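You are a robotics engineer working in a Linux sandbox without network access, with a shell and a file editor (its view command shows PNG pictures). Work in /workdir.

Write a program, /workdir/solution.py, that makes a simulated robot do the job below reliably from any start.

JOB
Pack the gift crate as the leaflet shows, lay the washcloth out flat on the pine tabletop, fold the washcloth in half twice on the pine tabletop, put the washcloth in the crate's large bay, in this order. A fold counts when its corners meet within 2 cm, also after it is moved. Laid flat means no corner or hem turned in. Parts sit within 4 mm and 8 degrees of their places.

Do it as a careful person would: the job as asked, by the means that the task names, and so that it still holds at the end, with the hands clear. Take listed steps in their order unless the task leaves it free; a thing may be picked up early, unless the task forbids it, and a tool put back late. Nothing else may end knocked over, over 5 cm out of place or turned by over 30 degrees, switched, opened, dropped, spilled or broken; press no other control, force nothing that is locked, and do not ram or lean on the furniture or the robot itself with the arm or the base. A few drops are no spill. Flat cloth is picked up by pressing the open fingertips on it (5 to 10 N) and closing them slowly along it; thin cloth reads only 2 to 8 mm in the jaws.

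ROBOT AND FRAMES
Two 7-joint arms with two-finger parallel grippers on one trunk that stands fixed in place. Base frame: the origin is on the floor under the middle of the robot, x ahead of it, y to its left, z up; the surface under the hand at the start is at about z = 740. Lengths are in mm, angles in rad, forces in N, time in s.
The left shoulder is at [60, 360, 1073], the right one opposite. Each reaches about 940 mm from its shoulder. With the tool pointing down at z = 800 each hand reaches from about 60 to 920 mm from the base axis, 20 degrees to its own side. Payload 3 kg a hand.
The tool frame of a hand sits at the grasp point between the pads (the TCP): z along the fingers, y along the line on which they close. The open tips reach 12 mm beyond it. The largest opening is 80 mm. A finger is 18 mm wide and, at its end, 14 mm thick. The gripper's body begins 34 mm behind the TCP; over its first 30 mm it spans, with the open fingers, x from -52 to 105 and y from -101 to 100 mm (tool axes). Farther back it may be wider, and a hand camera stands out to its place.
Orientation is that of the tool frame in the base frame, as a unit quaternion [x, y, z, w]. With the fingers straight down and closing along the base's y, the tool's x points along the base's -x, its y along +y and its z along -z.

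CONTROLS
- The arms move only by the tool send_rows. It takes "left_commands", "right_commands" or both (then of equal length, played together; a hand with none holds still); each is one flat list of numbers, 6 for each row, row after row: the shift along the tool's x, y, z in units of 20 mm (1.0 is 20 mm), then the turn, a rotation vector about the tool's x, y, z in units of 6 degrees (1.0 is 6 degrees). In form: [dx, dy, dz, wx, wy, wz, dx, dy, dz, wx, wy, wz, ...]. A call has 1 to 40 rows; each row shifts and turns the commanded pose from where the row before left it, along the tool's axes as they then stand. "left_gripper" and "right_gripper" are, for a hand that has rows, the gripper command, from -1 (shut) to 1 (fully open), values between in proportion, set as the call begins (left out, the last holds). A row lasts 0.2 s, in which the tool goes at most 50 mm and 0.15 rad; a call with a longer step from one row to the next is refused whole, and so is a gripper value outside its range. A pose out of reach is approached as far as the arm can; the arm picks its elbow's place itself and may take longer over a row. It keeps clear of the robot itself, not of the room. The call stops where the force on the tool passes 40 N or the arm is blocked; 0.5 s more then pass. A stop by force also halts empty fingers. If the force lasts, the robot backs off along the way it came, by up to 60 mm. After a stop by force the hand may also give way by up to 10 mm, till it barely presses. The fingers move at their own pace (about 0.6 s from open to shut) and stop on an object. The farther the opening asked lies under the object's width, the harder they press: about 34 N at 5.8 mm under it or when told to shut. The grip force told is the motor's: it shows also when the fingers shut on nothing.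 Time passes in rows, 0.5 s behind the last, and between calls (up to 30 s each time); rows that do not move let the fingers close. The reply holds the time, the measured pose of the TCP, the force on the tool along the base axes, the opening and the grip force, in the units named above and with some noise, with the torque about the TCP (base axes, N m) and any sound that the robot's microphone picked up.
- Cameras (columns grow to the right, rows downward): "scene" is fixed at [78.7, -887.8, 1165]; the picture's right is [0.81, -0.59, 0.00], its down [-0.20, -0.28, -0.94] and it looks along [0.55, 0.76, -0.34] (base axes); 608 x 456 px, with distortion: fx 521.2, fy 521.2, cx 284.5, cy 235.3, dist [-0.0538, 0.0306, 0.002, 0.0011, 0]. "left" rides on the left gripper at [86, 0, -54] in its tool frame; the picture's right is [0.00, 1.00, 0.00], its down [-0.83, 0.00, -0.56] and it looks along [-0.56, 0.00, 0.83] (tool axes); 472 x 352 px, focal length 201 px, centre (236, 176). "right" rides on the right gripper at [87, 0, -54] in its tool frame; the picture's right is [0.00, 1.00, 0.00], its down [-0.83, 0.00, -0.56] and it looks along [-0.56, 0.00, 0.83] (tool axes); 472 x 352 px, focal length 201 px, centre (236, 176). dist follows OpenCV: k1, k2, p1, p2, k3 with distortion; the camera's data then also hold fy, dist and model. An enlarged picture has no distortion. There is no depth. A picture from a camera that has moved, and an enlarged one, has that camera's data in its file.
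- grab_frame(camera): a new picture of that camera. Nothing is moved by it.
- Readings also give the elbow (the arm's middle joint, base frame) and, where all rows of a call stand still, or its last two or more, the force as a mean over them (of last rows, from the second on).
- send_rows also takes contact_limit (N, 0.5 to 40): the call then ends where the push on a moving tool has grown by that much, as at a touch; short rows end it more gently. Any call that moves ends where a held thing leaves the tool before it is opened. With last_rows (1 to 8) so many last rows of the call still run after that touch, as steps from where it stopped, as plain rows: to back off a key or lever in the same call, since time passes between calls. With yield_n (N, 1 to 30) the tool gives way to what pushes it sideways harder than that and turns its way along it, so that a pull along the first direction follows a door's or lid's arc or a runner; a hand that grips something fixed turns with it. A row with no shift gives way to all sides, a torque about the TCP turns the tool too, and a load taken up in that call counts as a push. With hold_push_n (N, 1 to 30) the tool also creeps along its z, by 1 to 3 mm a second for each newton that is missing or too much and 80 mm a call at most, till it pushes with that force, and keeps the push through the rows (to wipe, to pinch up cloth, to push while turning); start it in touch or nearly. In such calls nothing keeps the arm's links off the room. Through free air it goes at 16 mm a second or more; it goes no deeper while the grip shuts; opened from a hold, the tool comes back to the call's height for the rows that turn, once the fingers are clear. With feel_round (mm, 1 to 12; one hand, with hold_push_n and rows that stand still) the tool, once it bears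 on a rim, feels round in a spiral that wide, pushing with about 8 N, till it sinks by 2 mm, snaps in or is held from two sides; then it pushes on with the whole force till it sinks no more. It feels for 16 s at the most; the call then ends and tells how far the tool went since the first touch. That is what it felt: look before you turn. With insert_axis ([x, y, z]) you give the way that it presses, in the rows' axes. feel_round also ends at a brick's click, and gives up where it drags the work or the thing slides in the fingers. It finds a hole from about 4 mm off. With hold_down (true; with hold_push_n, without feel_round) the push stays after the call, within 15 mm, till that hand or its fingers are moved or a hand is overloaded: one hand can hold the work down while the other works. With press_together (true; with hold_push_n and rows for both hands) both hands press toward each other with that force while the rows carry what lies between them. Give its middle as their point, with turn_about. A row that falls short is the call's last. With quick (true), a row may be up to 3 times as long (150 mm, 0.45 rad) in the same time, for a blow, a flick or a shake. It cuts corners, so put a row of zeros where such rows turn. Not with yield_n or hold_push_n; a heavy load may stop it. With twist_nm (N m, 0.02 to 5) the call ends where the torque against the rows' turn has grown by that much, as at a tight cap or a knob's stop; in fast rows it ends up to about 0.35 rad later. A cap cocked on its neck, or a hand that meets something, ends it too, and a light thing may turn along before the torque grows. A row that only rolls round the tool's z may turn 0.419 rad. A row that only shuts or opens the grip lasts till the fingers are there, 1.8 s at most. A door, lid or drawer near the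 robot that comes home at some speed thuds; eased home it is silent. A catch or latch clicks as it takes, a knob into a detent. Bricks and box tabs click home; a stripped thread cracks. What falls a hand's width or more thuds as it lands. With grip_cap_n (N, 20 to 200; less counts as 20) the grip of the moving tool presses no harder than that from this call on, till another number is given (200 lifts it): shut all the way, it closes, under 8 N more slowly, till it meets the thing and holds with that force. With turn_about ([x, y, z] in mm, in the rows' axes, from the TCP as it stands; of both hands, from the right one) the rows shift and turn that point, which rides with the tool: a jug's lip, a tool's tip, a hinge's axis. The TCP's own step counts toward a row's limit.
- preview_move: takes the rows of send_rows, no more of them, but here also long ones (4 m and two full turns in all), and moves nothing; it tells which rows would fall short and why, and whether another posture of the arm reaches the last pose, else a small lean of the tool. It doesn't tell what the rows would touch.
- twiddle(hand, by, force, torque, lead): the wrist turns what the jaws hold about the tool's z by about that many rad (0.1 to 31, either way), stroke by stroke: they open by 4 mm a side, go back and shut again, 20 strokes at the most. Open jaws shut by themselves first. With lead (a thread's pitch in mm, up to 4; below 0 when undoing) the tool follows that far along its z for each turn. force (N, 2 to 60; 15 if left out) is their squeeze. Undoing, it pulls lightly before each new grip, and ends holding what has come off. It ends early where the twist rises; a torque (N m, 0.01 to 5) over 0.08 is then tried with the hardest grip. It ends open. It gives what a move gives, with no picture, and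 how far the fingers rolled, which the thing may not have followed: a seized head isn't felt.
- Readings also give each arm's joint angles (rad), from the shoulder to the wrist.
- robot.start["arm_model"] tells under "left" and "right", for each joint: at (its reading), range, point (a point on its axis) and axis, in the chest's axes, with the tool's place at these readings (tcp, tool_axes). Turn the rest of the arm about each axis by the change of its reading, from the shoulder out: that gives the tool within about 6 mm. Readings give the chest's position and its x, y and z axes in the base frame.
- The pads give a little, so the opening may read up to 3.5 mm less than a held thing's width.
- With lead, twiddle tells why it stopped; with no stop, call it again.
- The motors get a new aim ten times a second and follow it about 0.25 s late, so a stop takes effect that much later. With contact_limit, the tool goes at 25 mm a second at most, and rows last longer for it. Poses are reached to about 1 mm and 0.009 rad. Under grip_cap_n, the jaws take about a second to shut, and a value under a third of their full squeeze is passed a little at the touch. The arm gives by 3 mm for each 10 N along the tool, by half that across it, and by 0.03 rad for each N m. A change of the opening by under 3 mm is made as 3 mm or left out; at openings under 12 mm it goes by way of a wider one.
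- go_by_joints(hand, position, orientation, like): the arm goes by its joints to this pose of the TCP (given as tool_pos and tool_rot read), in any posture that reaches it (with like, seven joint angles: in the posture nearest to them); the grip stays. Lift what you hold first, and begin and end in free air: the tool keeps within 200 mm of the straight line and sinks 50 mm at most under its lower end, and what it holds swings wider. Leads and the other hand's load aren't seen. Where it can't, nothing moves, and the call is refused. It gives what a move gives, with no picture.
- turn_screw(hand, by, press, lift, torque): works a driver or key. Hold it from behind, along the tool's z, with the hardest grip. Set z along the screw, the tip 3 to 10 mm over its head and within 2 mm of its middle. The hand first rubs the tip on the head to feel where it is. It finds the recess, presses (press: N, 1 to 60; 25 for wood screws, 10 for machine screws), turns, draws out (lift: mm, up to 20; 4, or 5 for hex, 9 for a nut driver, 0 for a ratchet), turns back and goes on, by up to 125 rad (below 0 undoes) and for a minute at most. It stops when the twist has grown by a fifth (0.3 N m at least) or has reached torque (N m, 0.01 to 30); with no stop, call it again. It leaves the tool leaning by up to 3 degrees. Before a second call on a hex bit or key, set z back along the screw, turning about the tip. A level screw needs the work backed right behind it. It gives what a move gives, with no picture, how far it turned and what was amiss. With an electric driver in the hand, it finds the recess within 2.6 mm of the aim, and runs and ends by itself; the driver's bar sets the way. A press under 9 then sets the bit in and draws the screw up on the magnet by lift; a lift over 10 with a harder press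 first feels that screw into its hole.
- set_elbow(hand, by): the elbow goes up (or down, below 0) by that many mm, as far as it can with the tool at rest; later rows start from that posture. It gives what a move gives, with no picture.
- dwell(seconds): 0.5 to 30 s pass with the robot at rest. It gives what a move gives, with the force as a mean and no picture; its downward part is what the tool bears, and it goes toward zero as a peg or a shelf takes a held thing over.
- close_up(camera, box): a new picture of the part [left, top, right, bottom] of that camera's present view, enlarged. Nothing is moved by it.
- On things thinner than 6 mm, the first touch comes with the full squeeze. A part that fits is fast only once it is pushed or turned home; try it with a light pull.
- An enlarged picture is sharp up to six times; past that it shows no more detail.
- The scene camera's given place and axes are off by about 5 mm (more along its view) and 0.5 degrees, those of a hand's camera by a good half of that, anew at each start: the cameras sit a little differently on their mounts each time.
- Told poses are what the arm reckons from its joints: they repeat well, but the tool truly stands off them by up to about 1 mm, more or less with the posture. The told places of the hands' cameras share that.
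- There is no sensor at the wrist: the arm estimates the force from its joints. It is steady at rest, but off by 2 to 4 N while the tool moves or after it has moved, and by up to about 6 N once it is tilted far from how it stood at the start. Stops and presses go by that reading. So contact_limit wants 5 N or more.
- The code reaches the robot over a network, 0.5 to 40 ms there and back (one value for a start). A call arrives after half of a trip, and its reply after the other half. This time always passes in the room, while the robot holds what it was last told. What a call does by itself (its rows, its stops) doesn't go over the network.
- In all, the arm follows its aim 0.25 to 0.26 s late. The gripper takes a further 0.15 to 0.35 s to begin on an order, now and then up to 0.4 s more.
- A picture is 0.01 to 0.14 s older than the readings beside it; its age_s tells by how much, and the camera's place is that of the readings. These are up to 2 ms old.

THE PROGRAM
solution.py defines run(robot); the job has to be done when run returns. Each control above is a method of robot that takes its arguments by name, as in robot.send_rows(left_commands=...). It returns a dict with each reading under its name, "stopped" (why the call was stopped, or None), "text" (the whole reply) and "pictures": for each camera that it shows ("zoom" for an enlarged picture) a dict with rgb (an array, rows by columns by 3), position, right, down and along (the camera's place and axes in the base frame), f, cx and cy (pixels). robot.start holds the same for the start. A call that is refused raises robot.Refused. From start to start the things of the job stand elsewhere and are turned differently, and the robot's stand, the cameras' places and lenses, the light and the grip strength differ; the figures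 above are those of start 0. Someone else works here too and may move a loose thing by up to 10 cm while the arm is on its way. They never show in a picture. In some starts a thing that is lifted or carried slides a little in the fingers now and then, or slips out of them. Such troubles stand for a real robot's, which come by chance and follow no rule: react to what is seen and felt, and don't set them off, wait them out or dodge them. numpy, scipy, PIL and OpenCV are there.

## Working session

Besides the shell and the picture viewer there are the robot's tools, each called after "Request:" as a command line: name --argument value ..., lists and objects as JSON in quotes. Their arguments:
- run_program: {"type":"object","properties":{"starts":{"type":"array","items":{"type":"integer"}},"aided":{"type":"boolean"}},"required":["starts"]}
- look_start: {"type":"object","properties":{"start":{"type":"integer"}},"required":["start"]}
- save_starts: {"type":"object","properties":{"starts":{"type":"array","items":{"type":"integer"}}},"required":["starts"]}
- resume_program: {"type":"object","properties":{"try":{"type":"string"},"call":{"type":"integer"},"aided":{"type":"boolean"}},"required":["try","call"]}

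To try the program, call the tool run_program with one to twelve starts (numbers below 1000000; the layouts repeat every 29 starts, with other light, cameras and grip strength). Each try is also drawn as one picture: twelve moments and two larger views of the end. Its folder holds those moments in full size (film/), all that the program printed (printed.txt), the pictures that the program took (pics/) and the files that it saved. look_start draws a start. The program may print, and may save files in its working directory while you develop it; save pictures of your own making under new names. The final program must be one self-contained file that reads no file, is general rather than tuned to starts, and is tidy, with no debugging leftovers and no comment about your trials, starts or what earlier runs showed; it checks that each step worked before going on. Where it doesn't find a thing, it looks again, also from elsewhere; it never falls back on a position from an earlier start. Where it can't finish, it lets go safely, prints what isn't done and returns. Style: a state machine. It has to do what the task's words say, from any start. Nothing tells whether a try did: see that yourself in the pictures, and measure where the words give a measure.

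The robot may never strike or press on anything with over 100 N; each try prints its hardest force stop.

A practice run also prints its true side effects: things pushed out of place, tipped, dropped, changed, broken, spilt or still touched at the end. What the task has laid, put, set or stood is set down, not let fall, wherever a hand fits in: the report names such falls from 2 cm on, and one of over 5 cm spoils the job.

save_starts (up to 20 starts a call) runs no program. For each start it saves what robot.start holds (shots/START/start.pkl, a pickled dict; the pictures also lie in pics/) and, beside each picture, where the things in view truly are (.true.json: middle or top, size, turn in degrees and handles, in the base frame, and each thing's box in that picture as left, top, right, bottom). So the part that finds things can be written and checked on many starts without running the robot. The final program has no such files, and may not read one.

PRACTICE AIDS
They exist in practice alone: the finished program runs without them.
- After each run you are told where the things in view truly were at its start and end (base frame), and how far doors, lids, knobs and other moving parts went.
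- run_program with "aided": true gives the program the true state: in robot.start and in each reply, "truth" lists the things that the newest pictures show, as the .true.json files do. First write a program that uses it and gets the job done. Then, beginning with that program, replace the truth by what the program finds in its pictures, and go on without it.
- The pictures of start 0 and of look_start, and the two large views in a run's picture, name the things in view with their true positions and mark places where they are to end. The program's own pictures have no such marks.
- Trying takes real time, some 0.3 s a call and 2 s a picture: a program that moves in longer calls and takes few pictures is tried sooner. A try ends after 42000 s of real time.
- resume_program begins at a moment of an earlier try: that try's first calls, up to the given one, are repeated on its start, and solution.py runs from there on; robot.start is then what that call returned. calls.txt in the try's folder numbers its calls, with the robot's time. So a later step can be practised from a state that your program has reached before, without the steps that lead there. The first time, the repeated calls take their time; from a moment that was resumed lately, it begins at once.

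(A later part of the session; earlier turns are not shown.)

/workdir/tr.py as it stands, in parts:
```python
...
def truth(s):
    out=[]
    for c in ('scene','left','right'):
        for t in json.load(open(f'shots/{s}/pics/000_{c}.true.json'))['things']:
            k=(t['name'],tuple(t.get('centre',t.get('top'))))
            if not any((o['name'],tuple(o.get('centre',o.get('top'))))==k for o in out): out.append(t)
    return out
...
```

```bash
cd /workdir && ls && cat src/a_base.py
```

```text
dev
mont.py
pics
runs
shots
show.py
solution.py
src
start0
tmp
tr.py
import itertools

import cv2
import numpy as np
from scipy import ndimage
from scipy.optimize import least_squares
from scipy.spatial.transform import Rotation

HANDS = ("left", "right")
SHOULDER = {"left": np.array([60.0, 360.0, 1073.0]), "right": np.array([60.0, -360.0, 1073.0])}
TABLE_Z = 740.0
TIP = 12.0                      # fingertips beyond the TCP
WRIST_REACH = 706.0             # shoulder to wrist, a little short of the straight arm
WRIST_ROLL = (-3.648, 2.077)    # range of the last joint
DOWN = np.diag([-1.0, 1.0, -1.0])
UP = np.array([0.0, 0.0, 1.0])


class Trouble(Exception):
    """A step did not work; the state machine decides whether to try it again."""


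# ---------------------------------------------------------------- geometry

def unit(v):
    return np.asarray(v, float) / max(np.linalg.norm(v), 1e-9)


def wrap(angle, period=360.0):
    return (angle + period / 2) % period - period / 2


def bearing(v):
    return float(np.degrees(np.arctan2(v[1], v[0])))


def heading(angle):
    return np.array([np.cos(np.radians(angle)), np.sin(np.radians(angle))])


def about_z(angle):
    return Rotation.from_euler("z", angle, degrees=True).as_matrix()


def at(xy, height):
    """The point that lies so high above the tabletop."""
    return np.array([xy[0], xy[1], TABLE_Z + height])


class Pose:
    """A tool pose: position, yaw from the straight-down stance, and the way the fingers lean (degrees)."""

    def __init__(self, pos, yaw=0.0, lean=(0.0, 0.0)):
        self.pos, self.yaw, self.lean = np.array(pos, float), float(yaw), np.array(lean, float)

    @classmethod
    def from_matrix(cls, pos, rot, yaw_near):
        lean = unit(rot[:2, 2]) * np.degrees(np.arccos(np.clip(-rot[2, 2], -1, 1)))
        turn = cls(pos, 0, lean).tilt.T @ rot @ DOWN
        return cls(pos, yaw_near + wrap(bearing(turn[:, 0]) - yaw_near), lean)

    @property
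    def tilt(self):
        return Rotation.from_rotvec(np.radians([self.lean[1], -self.lean[0], 0])).as_matrix()

    @property
    def rot(self):
        return self.tilt @ about_z(self.yaw) @ DOWN

    def shifted(self, by):
        return Pose(self.pos + np.pad(np.asarray(by, float), (0, 3 - len(by))), self.yaw, self.lean)

    def raised_to(self, height):
        return Pose(at(self.pos, height), self.yaw, self.lean)

    def toward(self, other, share):
        return Pose(self.pos + (other.pos - self.pos) * share, self.yaw + (other.yaw - self.yaw) * share,
                    self.lean + (other.lean - self.lean) * share)

    def place(self, points):
        """Points of the tool frame in the base frame."""
        return np.asarray(points, float) @ self.rot.T + self.pos


def yaw_range(hand, pos, margin=14.0):
    """The yaws that the wrist allows at a place."""
    out = bearing(np.asarray(pos)[:2] - SHOULDER[hand][:2])
    low, high = np.degrees(WRIST_ROLL) if hand == "left" else -np.degrees(WRIST_ROLL[::-1])
    return out + low + margin, out + high - margin


def allowed_yaws(hand, pos, yaw, period=360.0):
    low, high = yaw_range(hand, pos)
    return list(np.arange(low + (yaw - low) % period, high, period))


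def reach_left(hand, pose):
    """How much farther the arm could stretch at this pose; below zero it is out of reach."""
    along = pose.rot[:, 2]
    flange = pose.pos - 207.0 * along - SHOULDER[hand]
    return WRIST_REACH - np.linalg.norm(flange - 88.0 * unit(flange - along * (flange @ along)))


def leaned_to_reach(hand, pose, most=50.0):
    """The pose with the fingers leaned away from the shoulder just as far as the reach needs."""
    out = unit((pose.pos - SHOULDER[hand])[:2])
    leaned = (Pose(pose.pos, pose.yaw, pose.lean + out * angle) for angle in np.arange(0.0, most + 1, 2.0))
    return max(leaned, key=lambda p: min(reach_left(hand, p), 0.0))


class View:
    """A picture with its camera."""

    def __init__(self, picture, mount=None):
        self.rgb = picture["rgb"]
        self.f, self.centre = picture["f"], np.array([picture["cx"], picture["cy"]]) - 0.5
        self.told_pos = np.array(picture["position"], float)
        axes = np.column_stack([picture[k] for k in ("right", "down", "along")])
        self.told_axes = Rotation.from_matrix(axes).as_matrix()
        self.correct(np.zeros(6) if mount is None else mount)

    def correct(self, mount):
        """Apply the camera's error on its mount: a shift and a turn in its own axes."""
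        self.pos = self.told_pos + self.told_axes @ mount[:3]
        self.axes = self.told_axes @ Rotation.from_rotvec(mount[3:]).as_matrix()

    def pixels(self, points):
        seen = (np.asarray(points, float) - self.pos) @ self.axes
        return seen[..., :2] / np.maximum(seen[..., 2:], 1e-3) * self.f + self.centre

    def rays(self, pixels):
        flat = (np.asarray(pixels, float) - self.centre) / self.f
        rays = np.concatenate([flat, np.ones_like(flat[..., :1])], -1) @ self.axes.T
        return rays / np.linalg.norm(rays, axis=-1, keepdims=True)

    def on_level(self, pixels, height):
        rays = self.rays(pixels)
        return self.pos + rays * (TABLE_Z + height - self.pos[2]) / np.minimum(rays[..., 2:], -1e-3)

    def shows(self, points, margin=0.0):
        px = self.pixels(points)
        return np.all((px >= margin) & (px <= np.array(self.rgb.shape[1::-1]) - 1 - margin), -1)

    def sample(self, points, image=None):
        px = np.clip(self.pixels(points), -1e4, 1e4).astype(np.float32)
        return cv2.remap(self.rgb if image is None else image, px[..., 0], px[..., 1], cv2.INTER_LINEAR)


class Grid:
    """A raster over the table: rows run along x, columns along y."""

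    def __init__(self, low, high, step=1.0):
        self.low, self.step = np.array(low, float), step
        self.xy = np.stack(np.meshgrid(*(np.arange(a, b, step) for a, b in zip(low, high)), indexing="ij"), -1)

    def level(self, height):
        return np.concatenate([self.xy, np.full_like(self.xy[..., :1], TABLE_Z + height)], -1)

    def to_table(self, cells):
        """OpenCV's (column, row) as (x, y)."""
        return np.asarray(cells, float)[..., ::-1] * self.step + self.low

    def read(self, image, xy):
        cells = np.moveaxis((np.asarray(xy, float) - self.low) / self.step, -1, 0)
        return ndimage.map_coordinates(image.astype(np.float32), cells.reshape(2, -1), order=1).reshape(cells.shape[1:])


# ---------------------------------------------------------------- the robot

class Arms:
    """The robot's controls in terms of poses in the base frame."""

    def __init__(self, robot):
        self.robot, self.now = robot, robot.start
        self.mount = {hand: np.zeros(6) for hand in HANDS}

    def pose(self, hand):
        pos = np.array(self.now[hand + "_tool_pos"])
        roll = np.degrees(self.now[hand + "_joint angles"][6])
        near = bearing(pos - SHOULDER[hand]) + (roll if hand == "left" else -roll)
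        return Pose.from_matrix(pos, Rotation.from_quat(self.now[hand + "_tool_rot"]).as_matrix(), near)

    def gap(self, hand):
        return self.now[hand + "_finger_gap"]

    def force(self, hand):
        return np.array(self.now.get(hand + "_mean force", self.now[hand + "_wrist_force"]))

    def send(self, rows, gap=None, **options):
        """Play rows for one hand or both; returns why the call was stopped, if it was."""
        for hand, own in rows.items():
            options[hand + "_commands"] = [float(v) for v in np.ravel(own)]
            opening = gap.get(hand) if isinstance(gap, dict) else gap
            if opening is not None:
                options[hand + "_gripper"] = float(np.clip(opening / 40.0 - 1, -1, 1))
        self.now = self.robot.send_rows(**options)
        return self.now["stopped"] or ("out of reach" if "out of reach" in self.now["text"] else None)

    def wait(self, hands, rows=1, **options):
        return self.send({hand: np.zeros((rows, 6)) for hand in ([hands] if hands in HANDS else hands)}, **options)

    def move(self, paths, step=46.0, rest=0, **options):
        """Lead the hands in step through their waypoints; `step` is mm a row, for all legs or for each."""
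        paths = {hand: [path] if isinstance(path, Pose) else list(path) for hand, path in paths.items()}
        legs = max(map(len, paths.values()))
        paths = {hand: [self.pose(hand)] + path + path[-1:] * (legs - len(path)) for hand, path in paths.items()}
        poses = {hand: [] for hand in paths}
        for leg, length in enumerate(np.broadcast_to(step, legs)):
            ends = [path[leg:leg + 2] for path in paths.values()]
            count = int(np.ceil(max(max(np.linalg.norm(b.pos - a.pos) / length, 0.1,
                                        (abs(b.yaw - a.yaw) + np.linalg.norm(b.lean - a.lean)) / 8.4)
                                    for a, b in ends)))
            for hand, (a, b) in zip(paths, ends):
                poses[hand] += [a.toward(b, (k + 1) / count) for k in range(count)]
        poses = {hand: own + own[-1:] * rest for hand, own in poses.items()}
        for first in range(0, max(map(len, poses.values())), 40):
            stopped = self.send({hand: self.rows(hand, own[first:first + 40]) for hand, own in poses.items()},
                                **options)
            if stopped:
                return stopped
        return None

    def rows(self, hand, poses):
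        rows = []
        for a, b in itertools.pairwise([self.pose(hand)] + poses):
            shift = a.rot.T @ (b.pos - a.pos)
            turn = Rotation.from_matrix(a.rot.T @ b.rot).as_rotvec()
            shift *= min(1.0, 49.5 / max(np.linalg.norm(shift), 1e-9))
            turn *= min(1.0, 0.149 / max(np.linalg.norm(turn), 1e-9))
            rows.append(np.round(np.r_[shift / 20.0, np.degrees(turn) / 6.0], 6))
        return rows

    def look(self, hand, points=None, margin=6.0):
        """A picture from a hand's camera, enlarged to the given points if there are any."""
        if points is None:
            return View(self.robot.grab_frame(camera=hand)["pictures"][hand], self.mount[hand])
        whole = self.camera_at(hand, self.pose(hand))
        size = np.array(whole.rgb.shape[1::-1])
        px = whole.pixels(points)
        low = np.clip(px.min(0) - margin, 0, size - 24)
        high = np.clip(px.max(0) + margin, low + 24, size)
        reply = self.robot.close_up(camera=hand, box=[int(v) for v in np.r_[low, high]])
        return View(reply["pictures"]["zoom"], self.mount[hand])

    def camera_at(self, hand, pose):
        """Where a hand's camera would be, with the tool at this pose."""
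        start = self.robot.start
        view = View(start["pictures"][hand])
        turn = pose.rot @ Rotation.from_quat(start[hand + "_tool_rot"]).as_matrix().T
        view.told_pos = pose.pos + turn @ (view.told_pos - start[hand + "_tool_pos"])
        view.told_axes = turn @ view.told_axes
        view.correct(self.mount[hand])
        return view
```

```bash
cd /workdir && cat dev/trace.py dev/xlib.py dev/x4.py; cat show.py dev/util.py dev/geo.py tr.py
```

```text
# ---- development tracing (not part of the final program)
import pickle as _pk, time as _tm
class Tracer:
    def __init__(s,robot):
        s.r=robot; s.start=robot.start; s.Refused=robot.Refused; s.n=0; s.truth={}; s.t0=_tm.time(); s.read=robot.start; s._tr(robot.start)
    def _tr(s,r):
        for t in r.get('truth') or []: s.truth[t['name']]=t
    def __getattr__(s,name):
        def f(**kw):
            try: r=getattr(s.r,name)(**kw)
            except s.r.Refused as e:
                print('   REFUSED',name,e); raise
            s.n+=1; s._tr(r)
            if name in('grab_frame','close_up'):
                p=dict(list(r['pictures'].values())[0]); p['cam']=kw['camera']; p['truth']=r.get('truth'); p['read']={k:v for k,v in s.read.items() if k not in('pictures','truth','text','arm_model')}
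                p['rgb']=cv2.imencode('.png',p['rgb'])[1]
                _pk.dump(p,open('c%03d.pkl'%s.n,'wb')); print('  #%d %s %s'%(s.n,name,kw))
            elif 'time' in r:
                s.read=r
                o='  #%d t%.1f'%(s.n,r['time'])
                for h in HANDS:
                    if h+'_commands' in kw or kw.get('hand')==h:
                        a=Arms(s); a.now=r; p=a.pose(h)
                        o+=' %s[%d] %s y%.1f l%s F%s g%.1f'%(h[0].upper(),len(kw.get(h+'_commands',[]))//6,r[h+'_tool_pos'],p.yaw,np.round(p.lean,1).tolist(),np.round(a.force(h),1).tolist(),r[h+'_finger_gap'])
                o+=' '+' '.join('%s=%s'%(k,v) for k,v in kw.items() if 'comm' not in k and 'gripper' not in k)
                if r['stopped']: o+=' STOP '+str(r['stopped'])
                ex=[l for l in r['text'].split('\n') if not l.startswith(('time','left_','right_','chest','left joints','right joints'))]
                if ex: o+=' TXT '+' | '.join(ex)
                print(o.replace(', ',','))
                for t in r.get('truth') or []:
                    if t['name']=='washcloth' and t['own_corners']!=s.__dict__.get('lc'):
                        s.lc=t['own_corners']; print('        cloth',str(np.int32(t['own_corners']).tolist()).replace(', ',','),t.get('lies_open'),t['top_z'],{k:v for k,v in t.items() if k not in('own_corners','corners','name','box','centre','top_z','lies_open')} or '')
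            return r
        return f

def _pad():
    print(' '*2100)
def _start_no():
    import os,re
    m=re.search(r'start(\d+)',os.getcwd())
    return int(m.group(1))

def purple(rgb):
    r,g,b=np.moveaxis(cv2.GaussianBlur(rgb,(0,0),0.7).astype(np.float32)+4,-1,0)
    return ((b>1.22*g)&(r>1.0*g)&(b>1.02*r)).astype(np.float32)
def must(s):
    if s: raise Trouble(s)
def survey(A,T):
    p=leaned_to_reach('left',Pose(at(T+[-100,232],320),0,(-14,0)))
    must(A.move({'left':[A.pose('left').raised_to(max(120,A.pose('left').pos[2]-740)),p]},gap=80))
    G=Grid(T+[-330,20],T+[200,460])
    v=A.look('left',[at(T+[a,b],0) for a in(-310,150) for b in(30,440)])
    print('SURVEY',str(np.int32(A.robot.truth['washcloth']['own_corners']-np.r_[T,740]).tolist()).replace(', ',','),A.robot.truth['washcloth']['lies_open'],A.robot.truth['washcloth']['top_z'])
    return G,v.sample(G.level(3),purple(v.rgb))>0.5
def inward(G,m,c):
    d=G.xy-c[:2]; k=m&(np.linalg.norm(d,axis=-1)<40)
    return unit(d[k].mean(0))
def pinch(A,h,xy,yaw,gap=60,high=110,push=5,z=18,lean=(0,0)):
    p=leaned_to_reach(h,Pose(at(xy,z),yaw,lean))
    must(A.move({h:[p.raised_to(high),p.raised_to(z+25),p]},step=[46,46,25],gap=gap))
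    A.wait(h,4,hold_push_n=push)
    A.wait(h,1,hold_push_n=push,gap=0)
    print('PINCH',A.gap(h))
    must(A.gap(h)<1 and 'empty')
    return p
def near_yaw(h,c,y,ref):
    lo,hi=yaw_range(h,c); return float(np.clip(ref+wrap(y-ref),lo,hi))
def side(R,c,r=190):
    v=View(R.start['pictures']['scene']); px=v.pixels(c); s=r*v.f/np.linalg.norm(c-v.pos)
    try: R.close_up(camera='scene',box=[int(max(0,px[0]-s)),int(max(0,px[1]-s*.75)),int(min(607,px[0]+s)),int(min(455,px[1]+s*.75))])
    except R.Refused: pass
def run(robot):
    try: run_(robot)
    except Trouble as e: print('TROUBLE',e)
    finally: _pad()
def spread(A,R,T):
    own=lambda k: np.array(R.truth['washcloth']['own_corners'][k])
    G,m=survey(A,T)
    c=own(2); d=inward(G,m,c)
    yaw=min(allowed_yaws('left',c,bearing(-d)),key=abs)
    p=pinch(A,'left',c[:2]+d*28,yaw)
    q=Pose(at(T+[-215,125],22),-135)
    must(A.move({'left':[p.raised_to(50),q.raised_to(50),q]},step=30))
    A.wait('left',1,gap=60)
    A.move({'left':[q.shifted(np.r_[heading(-135)*10,30]),q.shifted(np.r_[heading(-135)*10,100])]})
    G,m=survey(A,T)
    a=own(2); da=inward(G,m,a); b=own(3); db=inward(G,m,b)
    pa=pinch(A,'right',a[:2]+da*28,near_yaw('right',a,bearing(da),45),high=140)
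    pb=pinch(A,'left',b[:2]+db*28,near_yaw('left',b,bearing(db),-150),gap=66)
    def both(x,z,w): return {'right':leaned_to_reach('right',Pose(at(T+[x,232-w/2],z),55)),'left':leaned_to_reach('left',Pose(at(T+[x,232+w/2],z),-55))}
    def path(*L): return {h:[l[h] for l in L] for h in HANDS}
    must(A.move(path({'right':pa.raised_to(120),'left':pb.raised_to(120)},both(-150,340,215)),step=40))
    A.move(both(-150,340,280),contact_limit=5,step=4)
    w=np.linalg.norm(A.pose('left').pos-A.pose('right').pos)-9; print('W',round(w))
    x=80
    while reach_left('right',both(x,265,w)['right'])<0: x-=5
    must(A.move(path(both(x,320,w),both(x,265,w),both(x-60,190,w),both(x-260,60,w),both(x-330,42,w),both(x-332,22,w)),step=[35,20,30,30,20,10]))
    A.wait(HANDS,1,gap=60)
    A.move({h:[A.pose(h).shifted([-8,0,25]),A.pose(h).shifted([-8,0,120])] for h in HANDS})
    A.move({'right':Pose(at(T+[-280,-120],200),70)})
    survey(A,T)
STARTS=[0,1,3,12,18,19,27,2,5,15,17,21]
# gap inset pinchlean releaselean | carry
VARS=[(50,10,0,0,'open'),(50,10,0,25,'closed'),(44,2,8,0,'corner'),(44,2,8,25,'open'),(36,4,12,0,'closed'),(60,10,0,0,'corner'),(50,5,0,0,'far'),(50,10,8,0,'open'),(50,5,8,0,'far'),(50,10,0,0,'closed'),(50,10,0,0,'corner'),(50,5,0,0,'open')]
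def path(*L): return {h:[l[h] for l in L] for h in HANDS}
def run_(robot):
    R=Tracer(robot); A=Arms(R); k=STARTS.index(_start_no())
    gap,inset,pl,rl,carry=V=VARS[k]
    print('VAR',V)
    T=np.array(R.truth['pine tabletop']['top'][:2])
    own=lambda k: np.array(R.truth['washcloth']['own_corners'][k])
    mid=lambda *k: np.mean([own(i)[:2] for i in k],0)
    spread(A,R,T)
    need=T[0]+22-min(own(0)[0],own(1)[0])
    if need>12:
        if k%2:
            p=leaned_to_reach('left',Pose(at(mid(0,1)-[30,0],19),0))
            A.move({'left':[p.raised_to(60),p]},gap=80); A.wait('left',4,hold_push_n=4)
            A.move({'left':A.pose('left').shifted([need,0,0])},step=12,hold_push_n=4)
        else:
            p=pinch(A,'left',mid(0,1)-[10,0],-90,gap=50)
            A.move({'left':[p.shifted([0,0,6]),leaned_to_reach('left',p.shifted([need-15,0,6]))]},step=20); A.wait('left',1,gap=60)
        survey(A,T)
    must(R.truth['washcloth']['lies_open']<0.88 and 'not flat')
    d=unit(mid(0,1)-mid(2,3)); n=np.array([-d[1],d[0]]); e=unit(own(3)[:2]-own(2)[:2])
    g={'right':own(2)[:2]+e*30+d*inset,'left':own(3)[:2]-e*30+d*inset}; Y={'right':bearing(d)+90,'left':bearing(d)-90}
    P={h:leaned_to_reach(h,Pose(at(g[h],18+pl*.45),Y[h],d*pl)) for h in HANDS}
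    must(A.move({h:[P[h].raised_to(110),P[h].raised_to(45),P[h]] for h in HANDS},step=[46,46,25],gap=gap))
    A.wait(HANDS,4,hold_push_n=5); A.wait(HANDS,1,hold_push_n=5,gap=0)
    print('PINCH',A.gap('right'),A.gap('left')); must(min(map(A.gap,HANDS))<1 and 'empty')
    back=max(0,mid(0,1)[0]-(T[0]-118))
    must(A.move({h:[Pose(at(g[h]+d*15,45),Y[h]),Pose(at(g[h]+d*25-[back,0],55),Y[h])] for h in HANDS},step=25))
    for h,c in(('right',2),('left',3)): print('PINCH',np.round(own(c)-A.pose(h).pos)); A.look(h)
    e=unit(own(0)[:2]-own(1)[:2]); d=np.array([e[1],-e[0]]); m=mid(0,1); w=np.linalg.norm(g['left']-g['right'])
    def both(s,z,l=0): return {h:leaned_to_reach(h,Pose(at(m-d*s+e*sg*w/2,z),bearing(d)-sg*90,-d*l)) for h,sg in(('right',-1),('left',1))}
    must(A.move(path(both(210,120),both(150,140),both(90,122,rl/2),both(48,80,rl),both(30,34+rl*.3,rl)),step=22))
    side(R,at(m,50)); A.look('left'); A.look('right')
    A.wait(HANDS,1,gap=50)
    A.move({h:[A.pose(h).shifted(np.r_[d*15,25]),A.pose(h).shifted(np.r_[d*15,100])] for h in HANDS},step=[15,40])
    A.move({'right':Pose(at(T+[-250,-420],250),45)})
    survey(A,T)
    must(max(np.linalg.norm(own(0)-own(3)),np.linalg.norm(own(1)-own(2)))>50 and 'bad fold')
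    a=mid(1,2)-d*60; b=mid(0,3)-d*60; e=unit(b-a); L=np.linalg.norm(b-a)
    p=pinch(A,'left',a+e*(inset+6),bearing(d),gap=gap+6,z=24,lean=e*0)
    A.look('left')
    Q=lambda s,z,l=0: Pose(at(b-e*s,z),bearing(d),-e*l)
    must(A.move({'left':[Q(L-45,50),Q(205,115),Q(150,135),Q(95,120,rl/2),Q(52,85,rl),Q(36,42+rl*.3,rl)]},step=22))
    side(R,at(b,50)); A.look('left')
    A.wait('left',1,gap=56); q=A.pose('left')
    A.move({'left':[q.shifted(np.r_[e*15,25]),q.shifted(np.r_[e*15,80])]},step=[15,40])
    survey(A,T); side(R,at(T+[-190,300],20))
    must(max(np.linalg.norm(own(i)-own(j)) for i in range(4) for j in range(4))>60 and 'bad fold')
    c=mid(0,1,2,3); bay=np.array(R.truth["crate's large bay"]['top'][:2])
    g,yaw,out={'open':(c-d*65-e*20,0,[0,1]),'closed':(c-d*72-e*122,0,[0,-1]),'corner':(c-(d+e)*27,45,[.707,.707]),'far':(c-d*20-e*60,-90,[0,1])}[carry]
    p=pinch(A,'left',g,yaw+bearing(d),gap=76,z=32,push=8); A.look('left')
    out=np.array(out); back=unit(c-(d+e)*72-g); y2=0 if carry=='far' else yaw; r=62 if carry=='corner' else 42
    must(A.move({'left':[p.shifted(np.r_[back*15,50]),p.shifted(np.r_[back*60,170]),Pose(at(bay-out*55,205),y2)]},step=30))
    side(R,at(bay,130))
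    must(A.move({'left':[Pose(at(bay-out*55,r+85),y2),Pose(at(bay+out*(r-10),65),y2),Pose(at(bay+out*r,45),y2)]},step=18))
    A.look('left'); A.wait('left',1,gap=60); q=A.pose('left')
    A.move({'left':[q.shifted([0,0,30]),Pose(at(bay+[40,0],220),0,(-20,0))]},step=[15,40]); A.look('left')
    print('SURVEY',str(np.int32(R.truth['washcloth']['own_corners']-np.r_[bay,740]).tolist()).replace(', ',','),R.truth['washcloth']['lies_open'],R.truth['washcloth']['top_z'])
import sys; sys.path.insert(0,'dev')
from util import *
# usage: show.py cols scale run[:a-b or :a,b,c] ...
fs=[]
for a in sys.argv[3:]:
    r,_,sel=a.partition(':')
    for f in sorted(glob.glob(rundir(r)+'/c*.pkl')):
        n=int(os.path.basename(f)[1:-4])
        if not sel or any((int(s.split('-')[0])<=n<=int(s.split('-')[-1])) for s in sel.split(',')): fs.append((f,'%s:%d'%(r,n)))
cv2.imwrite('tmp/a.png',mont([lp(f)['rgb'][...,::-1] for f,_ in fs],int(sys.argv[1]),float(sys.argv[2]),[l for _,l in fs]))
import sys,glob,pickle,os
sys.path[:0]=['/workdir','/workdir/dev']
import numpy as np, cv2
from mont import mont
np.set_printoptions(precision=2,suppress=True,linewidth=170)
def src(): return ''.join(open(f).read() for f in sorted(glob.glob('/workdir/src/*.py')))
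def lp(f):
    p=pickle.load(open(f,'rb')); p['rgb']=cv2.imdecode(p['rgb'],1); return p
def rundir(n):
    n,_,s=str(n).partition('.')
    return sorted(glob.glob('/workdir/runs/%03d_*'%int(n)+('t'+s if s else '')))[0]
import numpy as np, cv2, json
def project(p,P):
    d=np.asarray(P,float)-np.asarray(p['position'])
    z=d@np.asarray(p['along']); x=d@np.asarray(p['right'])/z; y=d@np.asarray(p['down'])/z
    if 'dist' in p:
        k1,k2,p1,p2,k3=p['dist']; r2=x*x+y*y; k=1+k1*r2+k2*r2**2+k3*r2**3
        x,y=x*k+2*p1*x*y+p2*(r2+2*x*x),y*k+p1*(r2+2*y*y)+2*p2*x*y
    return np.stack([p['f']*x+p['cx'],p.get('fy',p['f'])*y+p['cy']],-1)
def rect(p,o,u,v,w,h):
    g=np.asarray(o)+np.arange(w)[None,:,None]*np.asarray(u)+np.arange(h)[:,None,None]*np.asarray(v)
    m=project(p,g).astype(np.float32)-0.5
    return cv2.remap(p['rgb'],m[...,0],m[...,1],cv2.INTER_CUBIC)
def loadpic(path):
    p=json.load(open(path.replace('.png','.json')))
    p={k:(np.array(v) if isinstance(v,list) else v) for k,v in p.items()}
    p['rgb']=cv2.imread(path)[...,::-1].copy()
    return p
import json,pickle,numpy as np
def truth(s):
    out=[]
    for c in ('scene','left','right'):
        for t in json.load(open(f'shots/{s}/pics/000_{c}.true.json'))['things']:
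            k=(t['name'],tuple(t.get('centre',t.get('top'))))
            if not any((o['name'],tuple(o.get('centre',o.get('top'))))==k for o in out): out.append(t)
    return out
if __name__=='__main__':
  for names in (["pine tabletop","pine gift crate","leaflet","crate divider"],["bubble bath bottle","lip balm","guest soap","gift ball"]):
    print(names)
    for s in range(29):
        T=truth(s)
        print(s,' | '.join(','.join(str(int(v)) for v in t.get('centre',t.get('top'))[:3 if n=='pine tabletop' else 2])+(' y%d'%t['yaw'] if n not in('gift ball','lip balm') else '') for n in names for t in T if t['name']==n))
  for s in range(29):
    t=[t for t in truth(s) if t['name']=='washcloth'][0]
    d=pickle.load(open(f'shots/{s}/start.pkl','rb'))
    print(s,np.int32(t['centre']),np.int32(t['own_corners']).tolist(),t['top_z'],t['lies_open'],np.int32(d['left_tool_pos']),np.int32(d['right_tool_pos']),np.int32(d['pictures']['scene']['position']))
  print(set((t['name'],tuple(t.get('size',[]))) for s in range(29) for t in truth(s)))
```

View /workdir/start0/pics/000_scene.png

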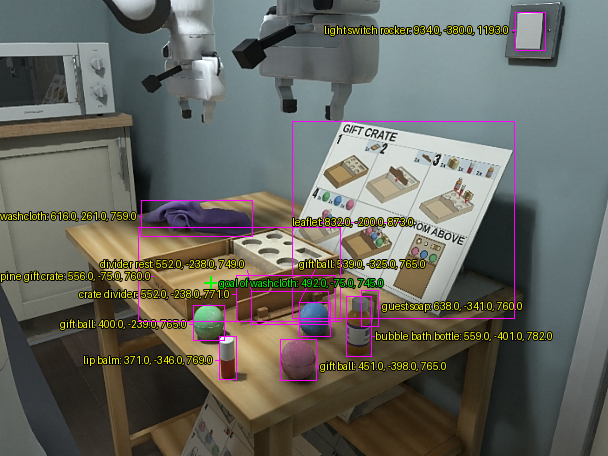

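View /workdir/start0/pics/000_right.png

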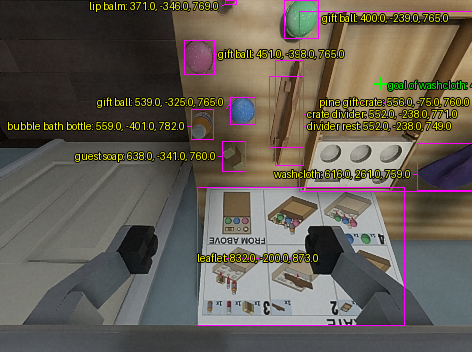

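```bash
cd /workdir && python3 show.py 6 0.52 9.19:24-99 9.27:24-99; python3 -c "
from tr import *
for t in truth(0): print(t)"; ls runs runs/003_start0 runs/003_start0/pics
```

```text
{'name': 'crate divider', 'centre': [552.0, -238.0, 771.0], 'size': [194.0, 5.0, 52.0], 'yaw': -4.0, 'tilt': 0, 'foot_top_z': [745.0, 797.0], 'box': [236, 275, 335, 321]}
{'name': 'bubble bath bottle', 'centre': [559.0, -401.0, 782.0], 'size': [34.0, 34.0, 84.0], 'yaw': -49.0, 'tilt': 0, 'foot_top_z': [740.0, 824.0], 'box': [346, 296, 371, 356]}
{'name': 'lip balm', 'centre': [371.0, -346.0, 769.0], 'size': [20.0, 20.0, 58.0], 'yaw': 141.0, 'tilt': 0, 'foot_top_z': [740.0, 798.0], 'box': [219, 336, 236, 379]}
{'name': 'guest soap', 'centre': [638.0, -341.0, 760.0], 'size': [56.0, 24.0, 40.0], 'yaw': -145.0, 'tilt': 0, 'foot_top_z': [740.0, 780.0], 'box': [361, 290, 378, 326]}
{'name': 'gift ball', 'centre': [451.0, -398.0, 765.0], 'size': [48.0, 46.0, 51.0], 'yaw': 143.0, 'tilt': 0, 'foot_top_z': [740.0, 791.0], 'box': [280, 339, 316, 380]}
{'name': 'gift ball', 'centre': [539.0, -325.0, 765.0], 'size': [48.0, 46.0, 51.0], 'yaw': 0.0, 'tilt': 0, 'foot_top_z': [740.0, 791.0], 'box': [299, 302, 330, 336]}
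{'name': 'gift ball', 'centre': [400.0, -239.0, 765.0], 'size': [48.0, 46.0, 51.0], 'yaw': -77.0, 'tilt': 0, 'foot_top_z': [740.0, 791.0], 'box': [193, 305, 224, 340]}
{'name': 'washcloth', 'centre': [616.0, 261.0, 759.0], 'corners': [[522.0, 350.0, 744.0], [688.0, 100.0, 743.0], [717.0, 140.0, 759.0], [591.0, 371.0, 743.0]], 'top_z': 798.0, 'own_corners': [[591.0, 371.0, 743.0], [555.0, 265.0, 743.0], [688.0, 100.0, 743.0], [717.0, 313.0, 744.0]], 'lies_open': 0.35, 'box': [141, 200, 252, 236]}
{'name': 'pine tabletop', 'top': [648.0, -10.0, 740.0], 'size': [850.0, 590.0], 'yaw': -90.0}
{'name': "crate's large bay", 'top': [492.0, -75.0, 745.0], 'size': [194.0, 185.0], 'yaw': -90.0}
{'name': 'pine gift crate', 'centre': [556.0, -75.0, 760.0], 'size': [208.0, 328.0, 40.0], 'yaw': -90.0, 'tilt': 0, 'foot_top_z': [740.0, 780.0], 'box': [138, 227, 340, 321]}
{'name': 'divider rest', 'centre': [552.0, -238.0, 749.0], 'size': [40.0, 140.0, 19.0], 'yaw': -94.0, 'tilt': 0, 'foot_top_z': [740.0, 759.0], 'box': [251, 291, 328, 324]}
{'name': 'leaflet', 'centre': [832.0, -200.0, 873.0], 'size': [420.0, 193.0, 265.0], 'yaw': -90.0, 'tilt': 0, 'foot_top_z': [740.0, 1005.0], 'box': [292, 121, 514, 318]}
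{'name': 'light switch rocker', 'centre': [934.0, -380.0, 1193.0], 'handles': [[935.0, -380.0, 1173.0]], 'moves': 'turns', 'axis': [0.0, -1.0, 0.0], 'pivot': [935.0, -380.0, 1193.0], 'now': 7.0, 'shut_open': [-7.0, 7.0], 'box': [515, 12, 545, 50]}
runs:
003_start0
004_start0
005_start0
005_start15
006_start0
006_start1
006_start2
006_start3
006_start5
006_start6
007_start0
007_start1
007_start12
007_start18
007_start19
007_start27
007_start29
007_start3
007_start30
007_start32
007_start41
007_start47
008_start0
008_start1
008_start12
008_start15
008_start18
008_start19
008_start2
008_start27
008_start3
008_start5
009_start0
009_start1
009_start12
009_start15
009_start17
009_start18
009_start19
009_start2
009_start21
009_start27
009_start3
009_start5

runs/003_start0:
calls.txt
film
film.png
p001.pkl
p002.pkl
p003.pkl
p004.pkl
p005.pkl
p006.pkl
p007.pkl
p008.pkl
p009.pkl
p010.pkl
pics
printed.txt
solution.py

runs/003_start0/pics:
000_left.json
000_left.png
000_right.json
000_right.png
000_scene.json
000_scene.png
001_zoom.json
001_zoom.png
003_right.json
003_right.png
004_zoom.json
004_zoom.png
006_right.json
006_right.png
007_zoom.json
007_zoom.png
010_right.json
010_right.png
011_zoom.json
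011_zoom.png
012_zoom.json
012_zoom.png
013_zoom.json
013_zoom.png
014_zoom.json
014_zoom.png
```

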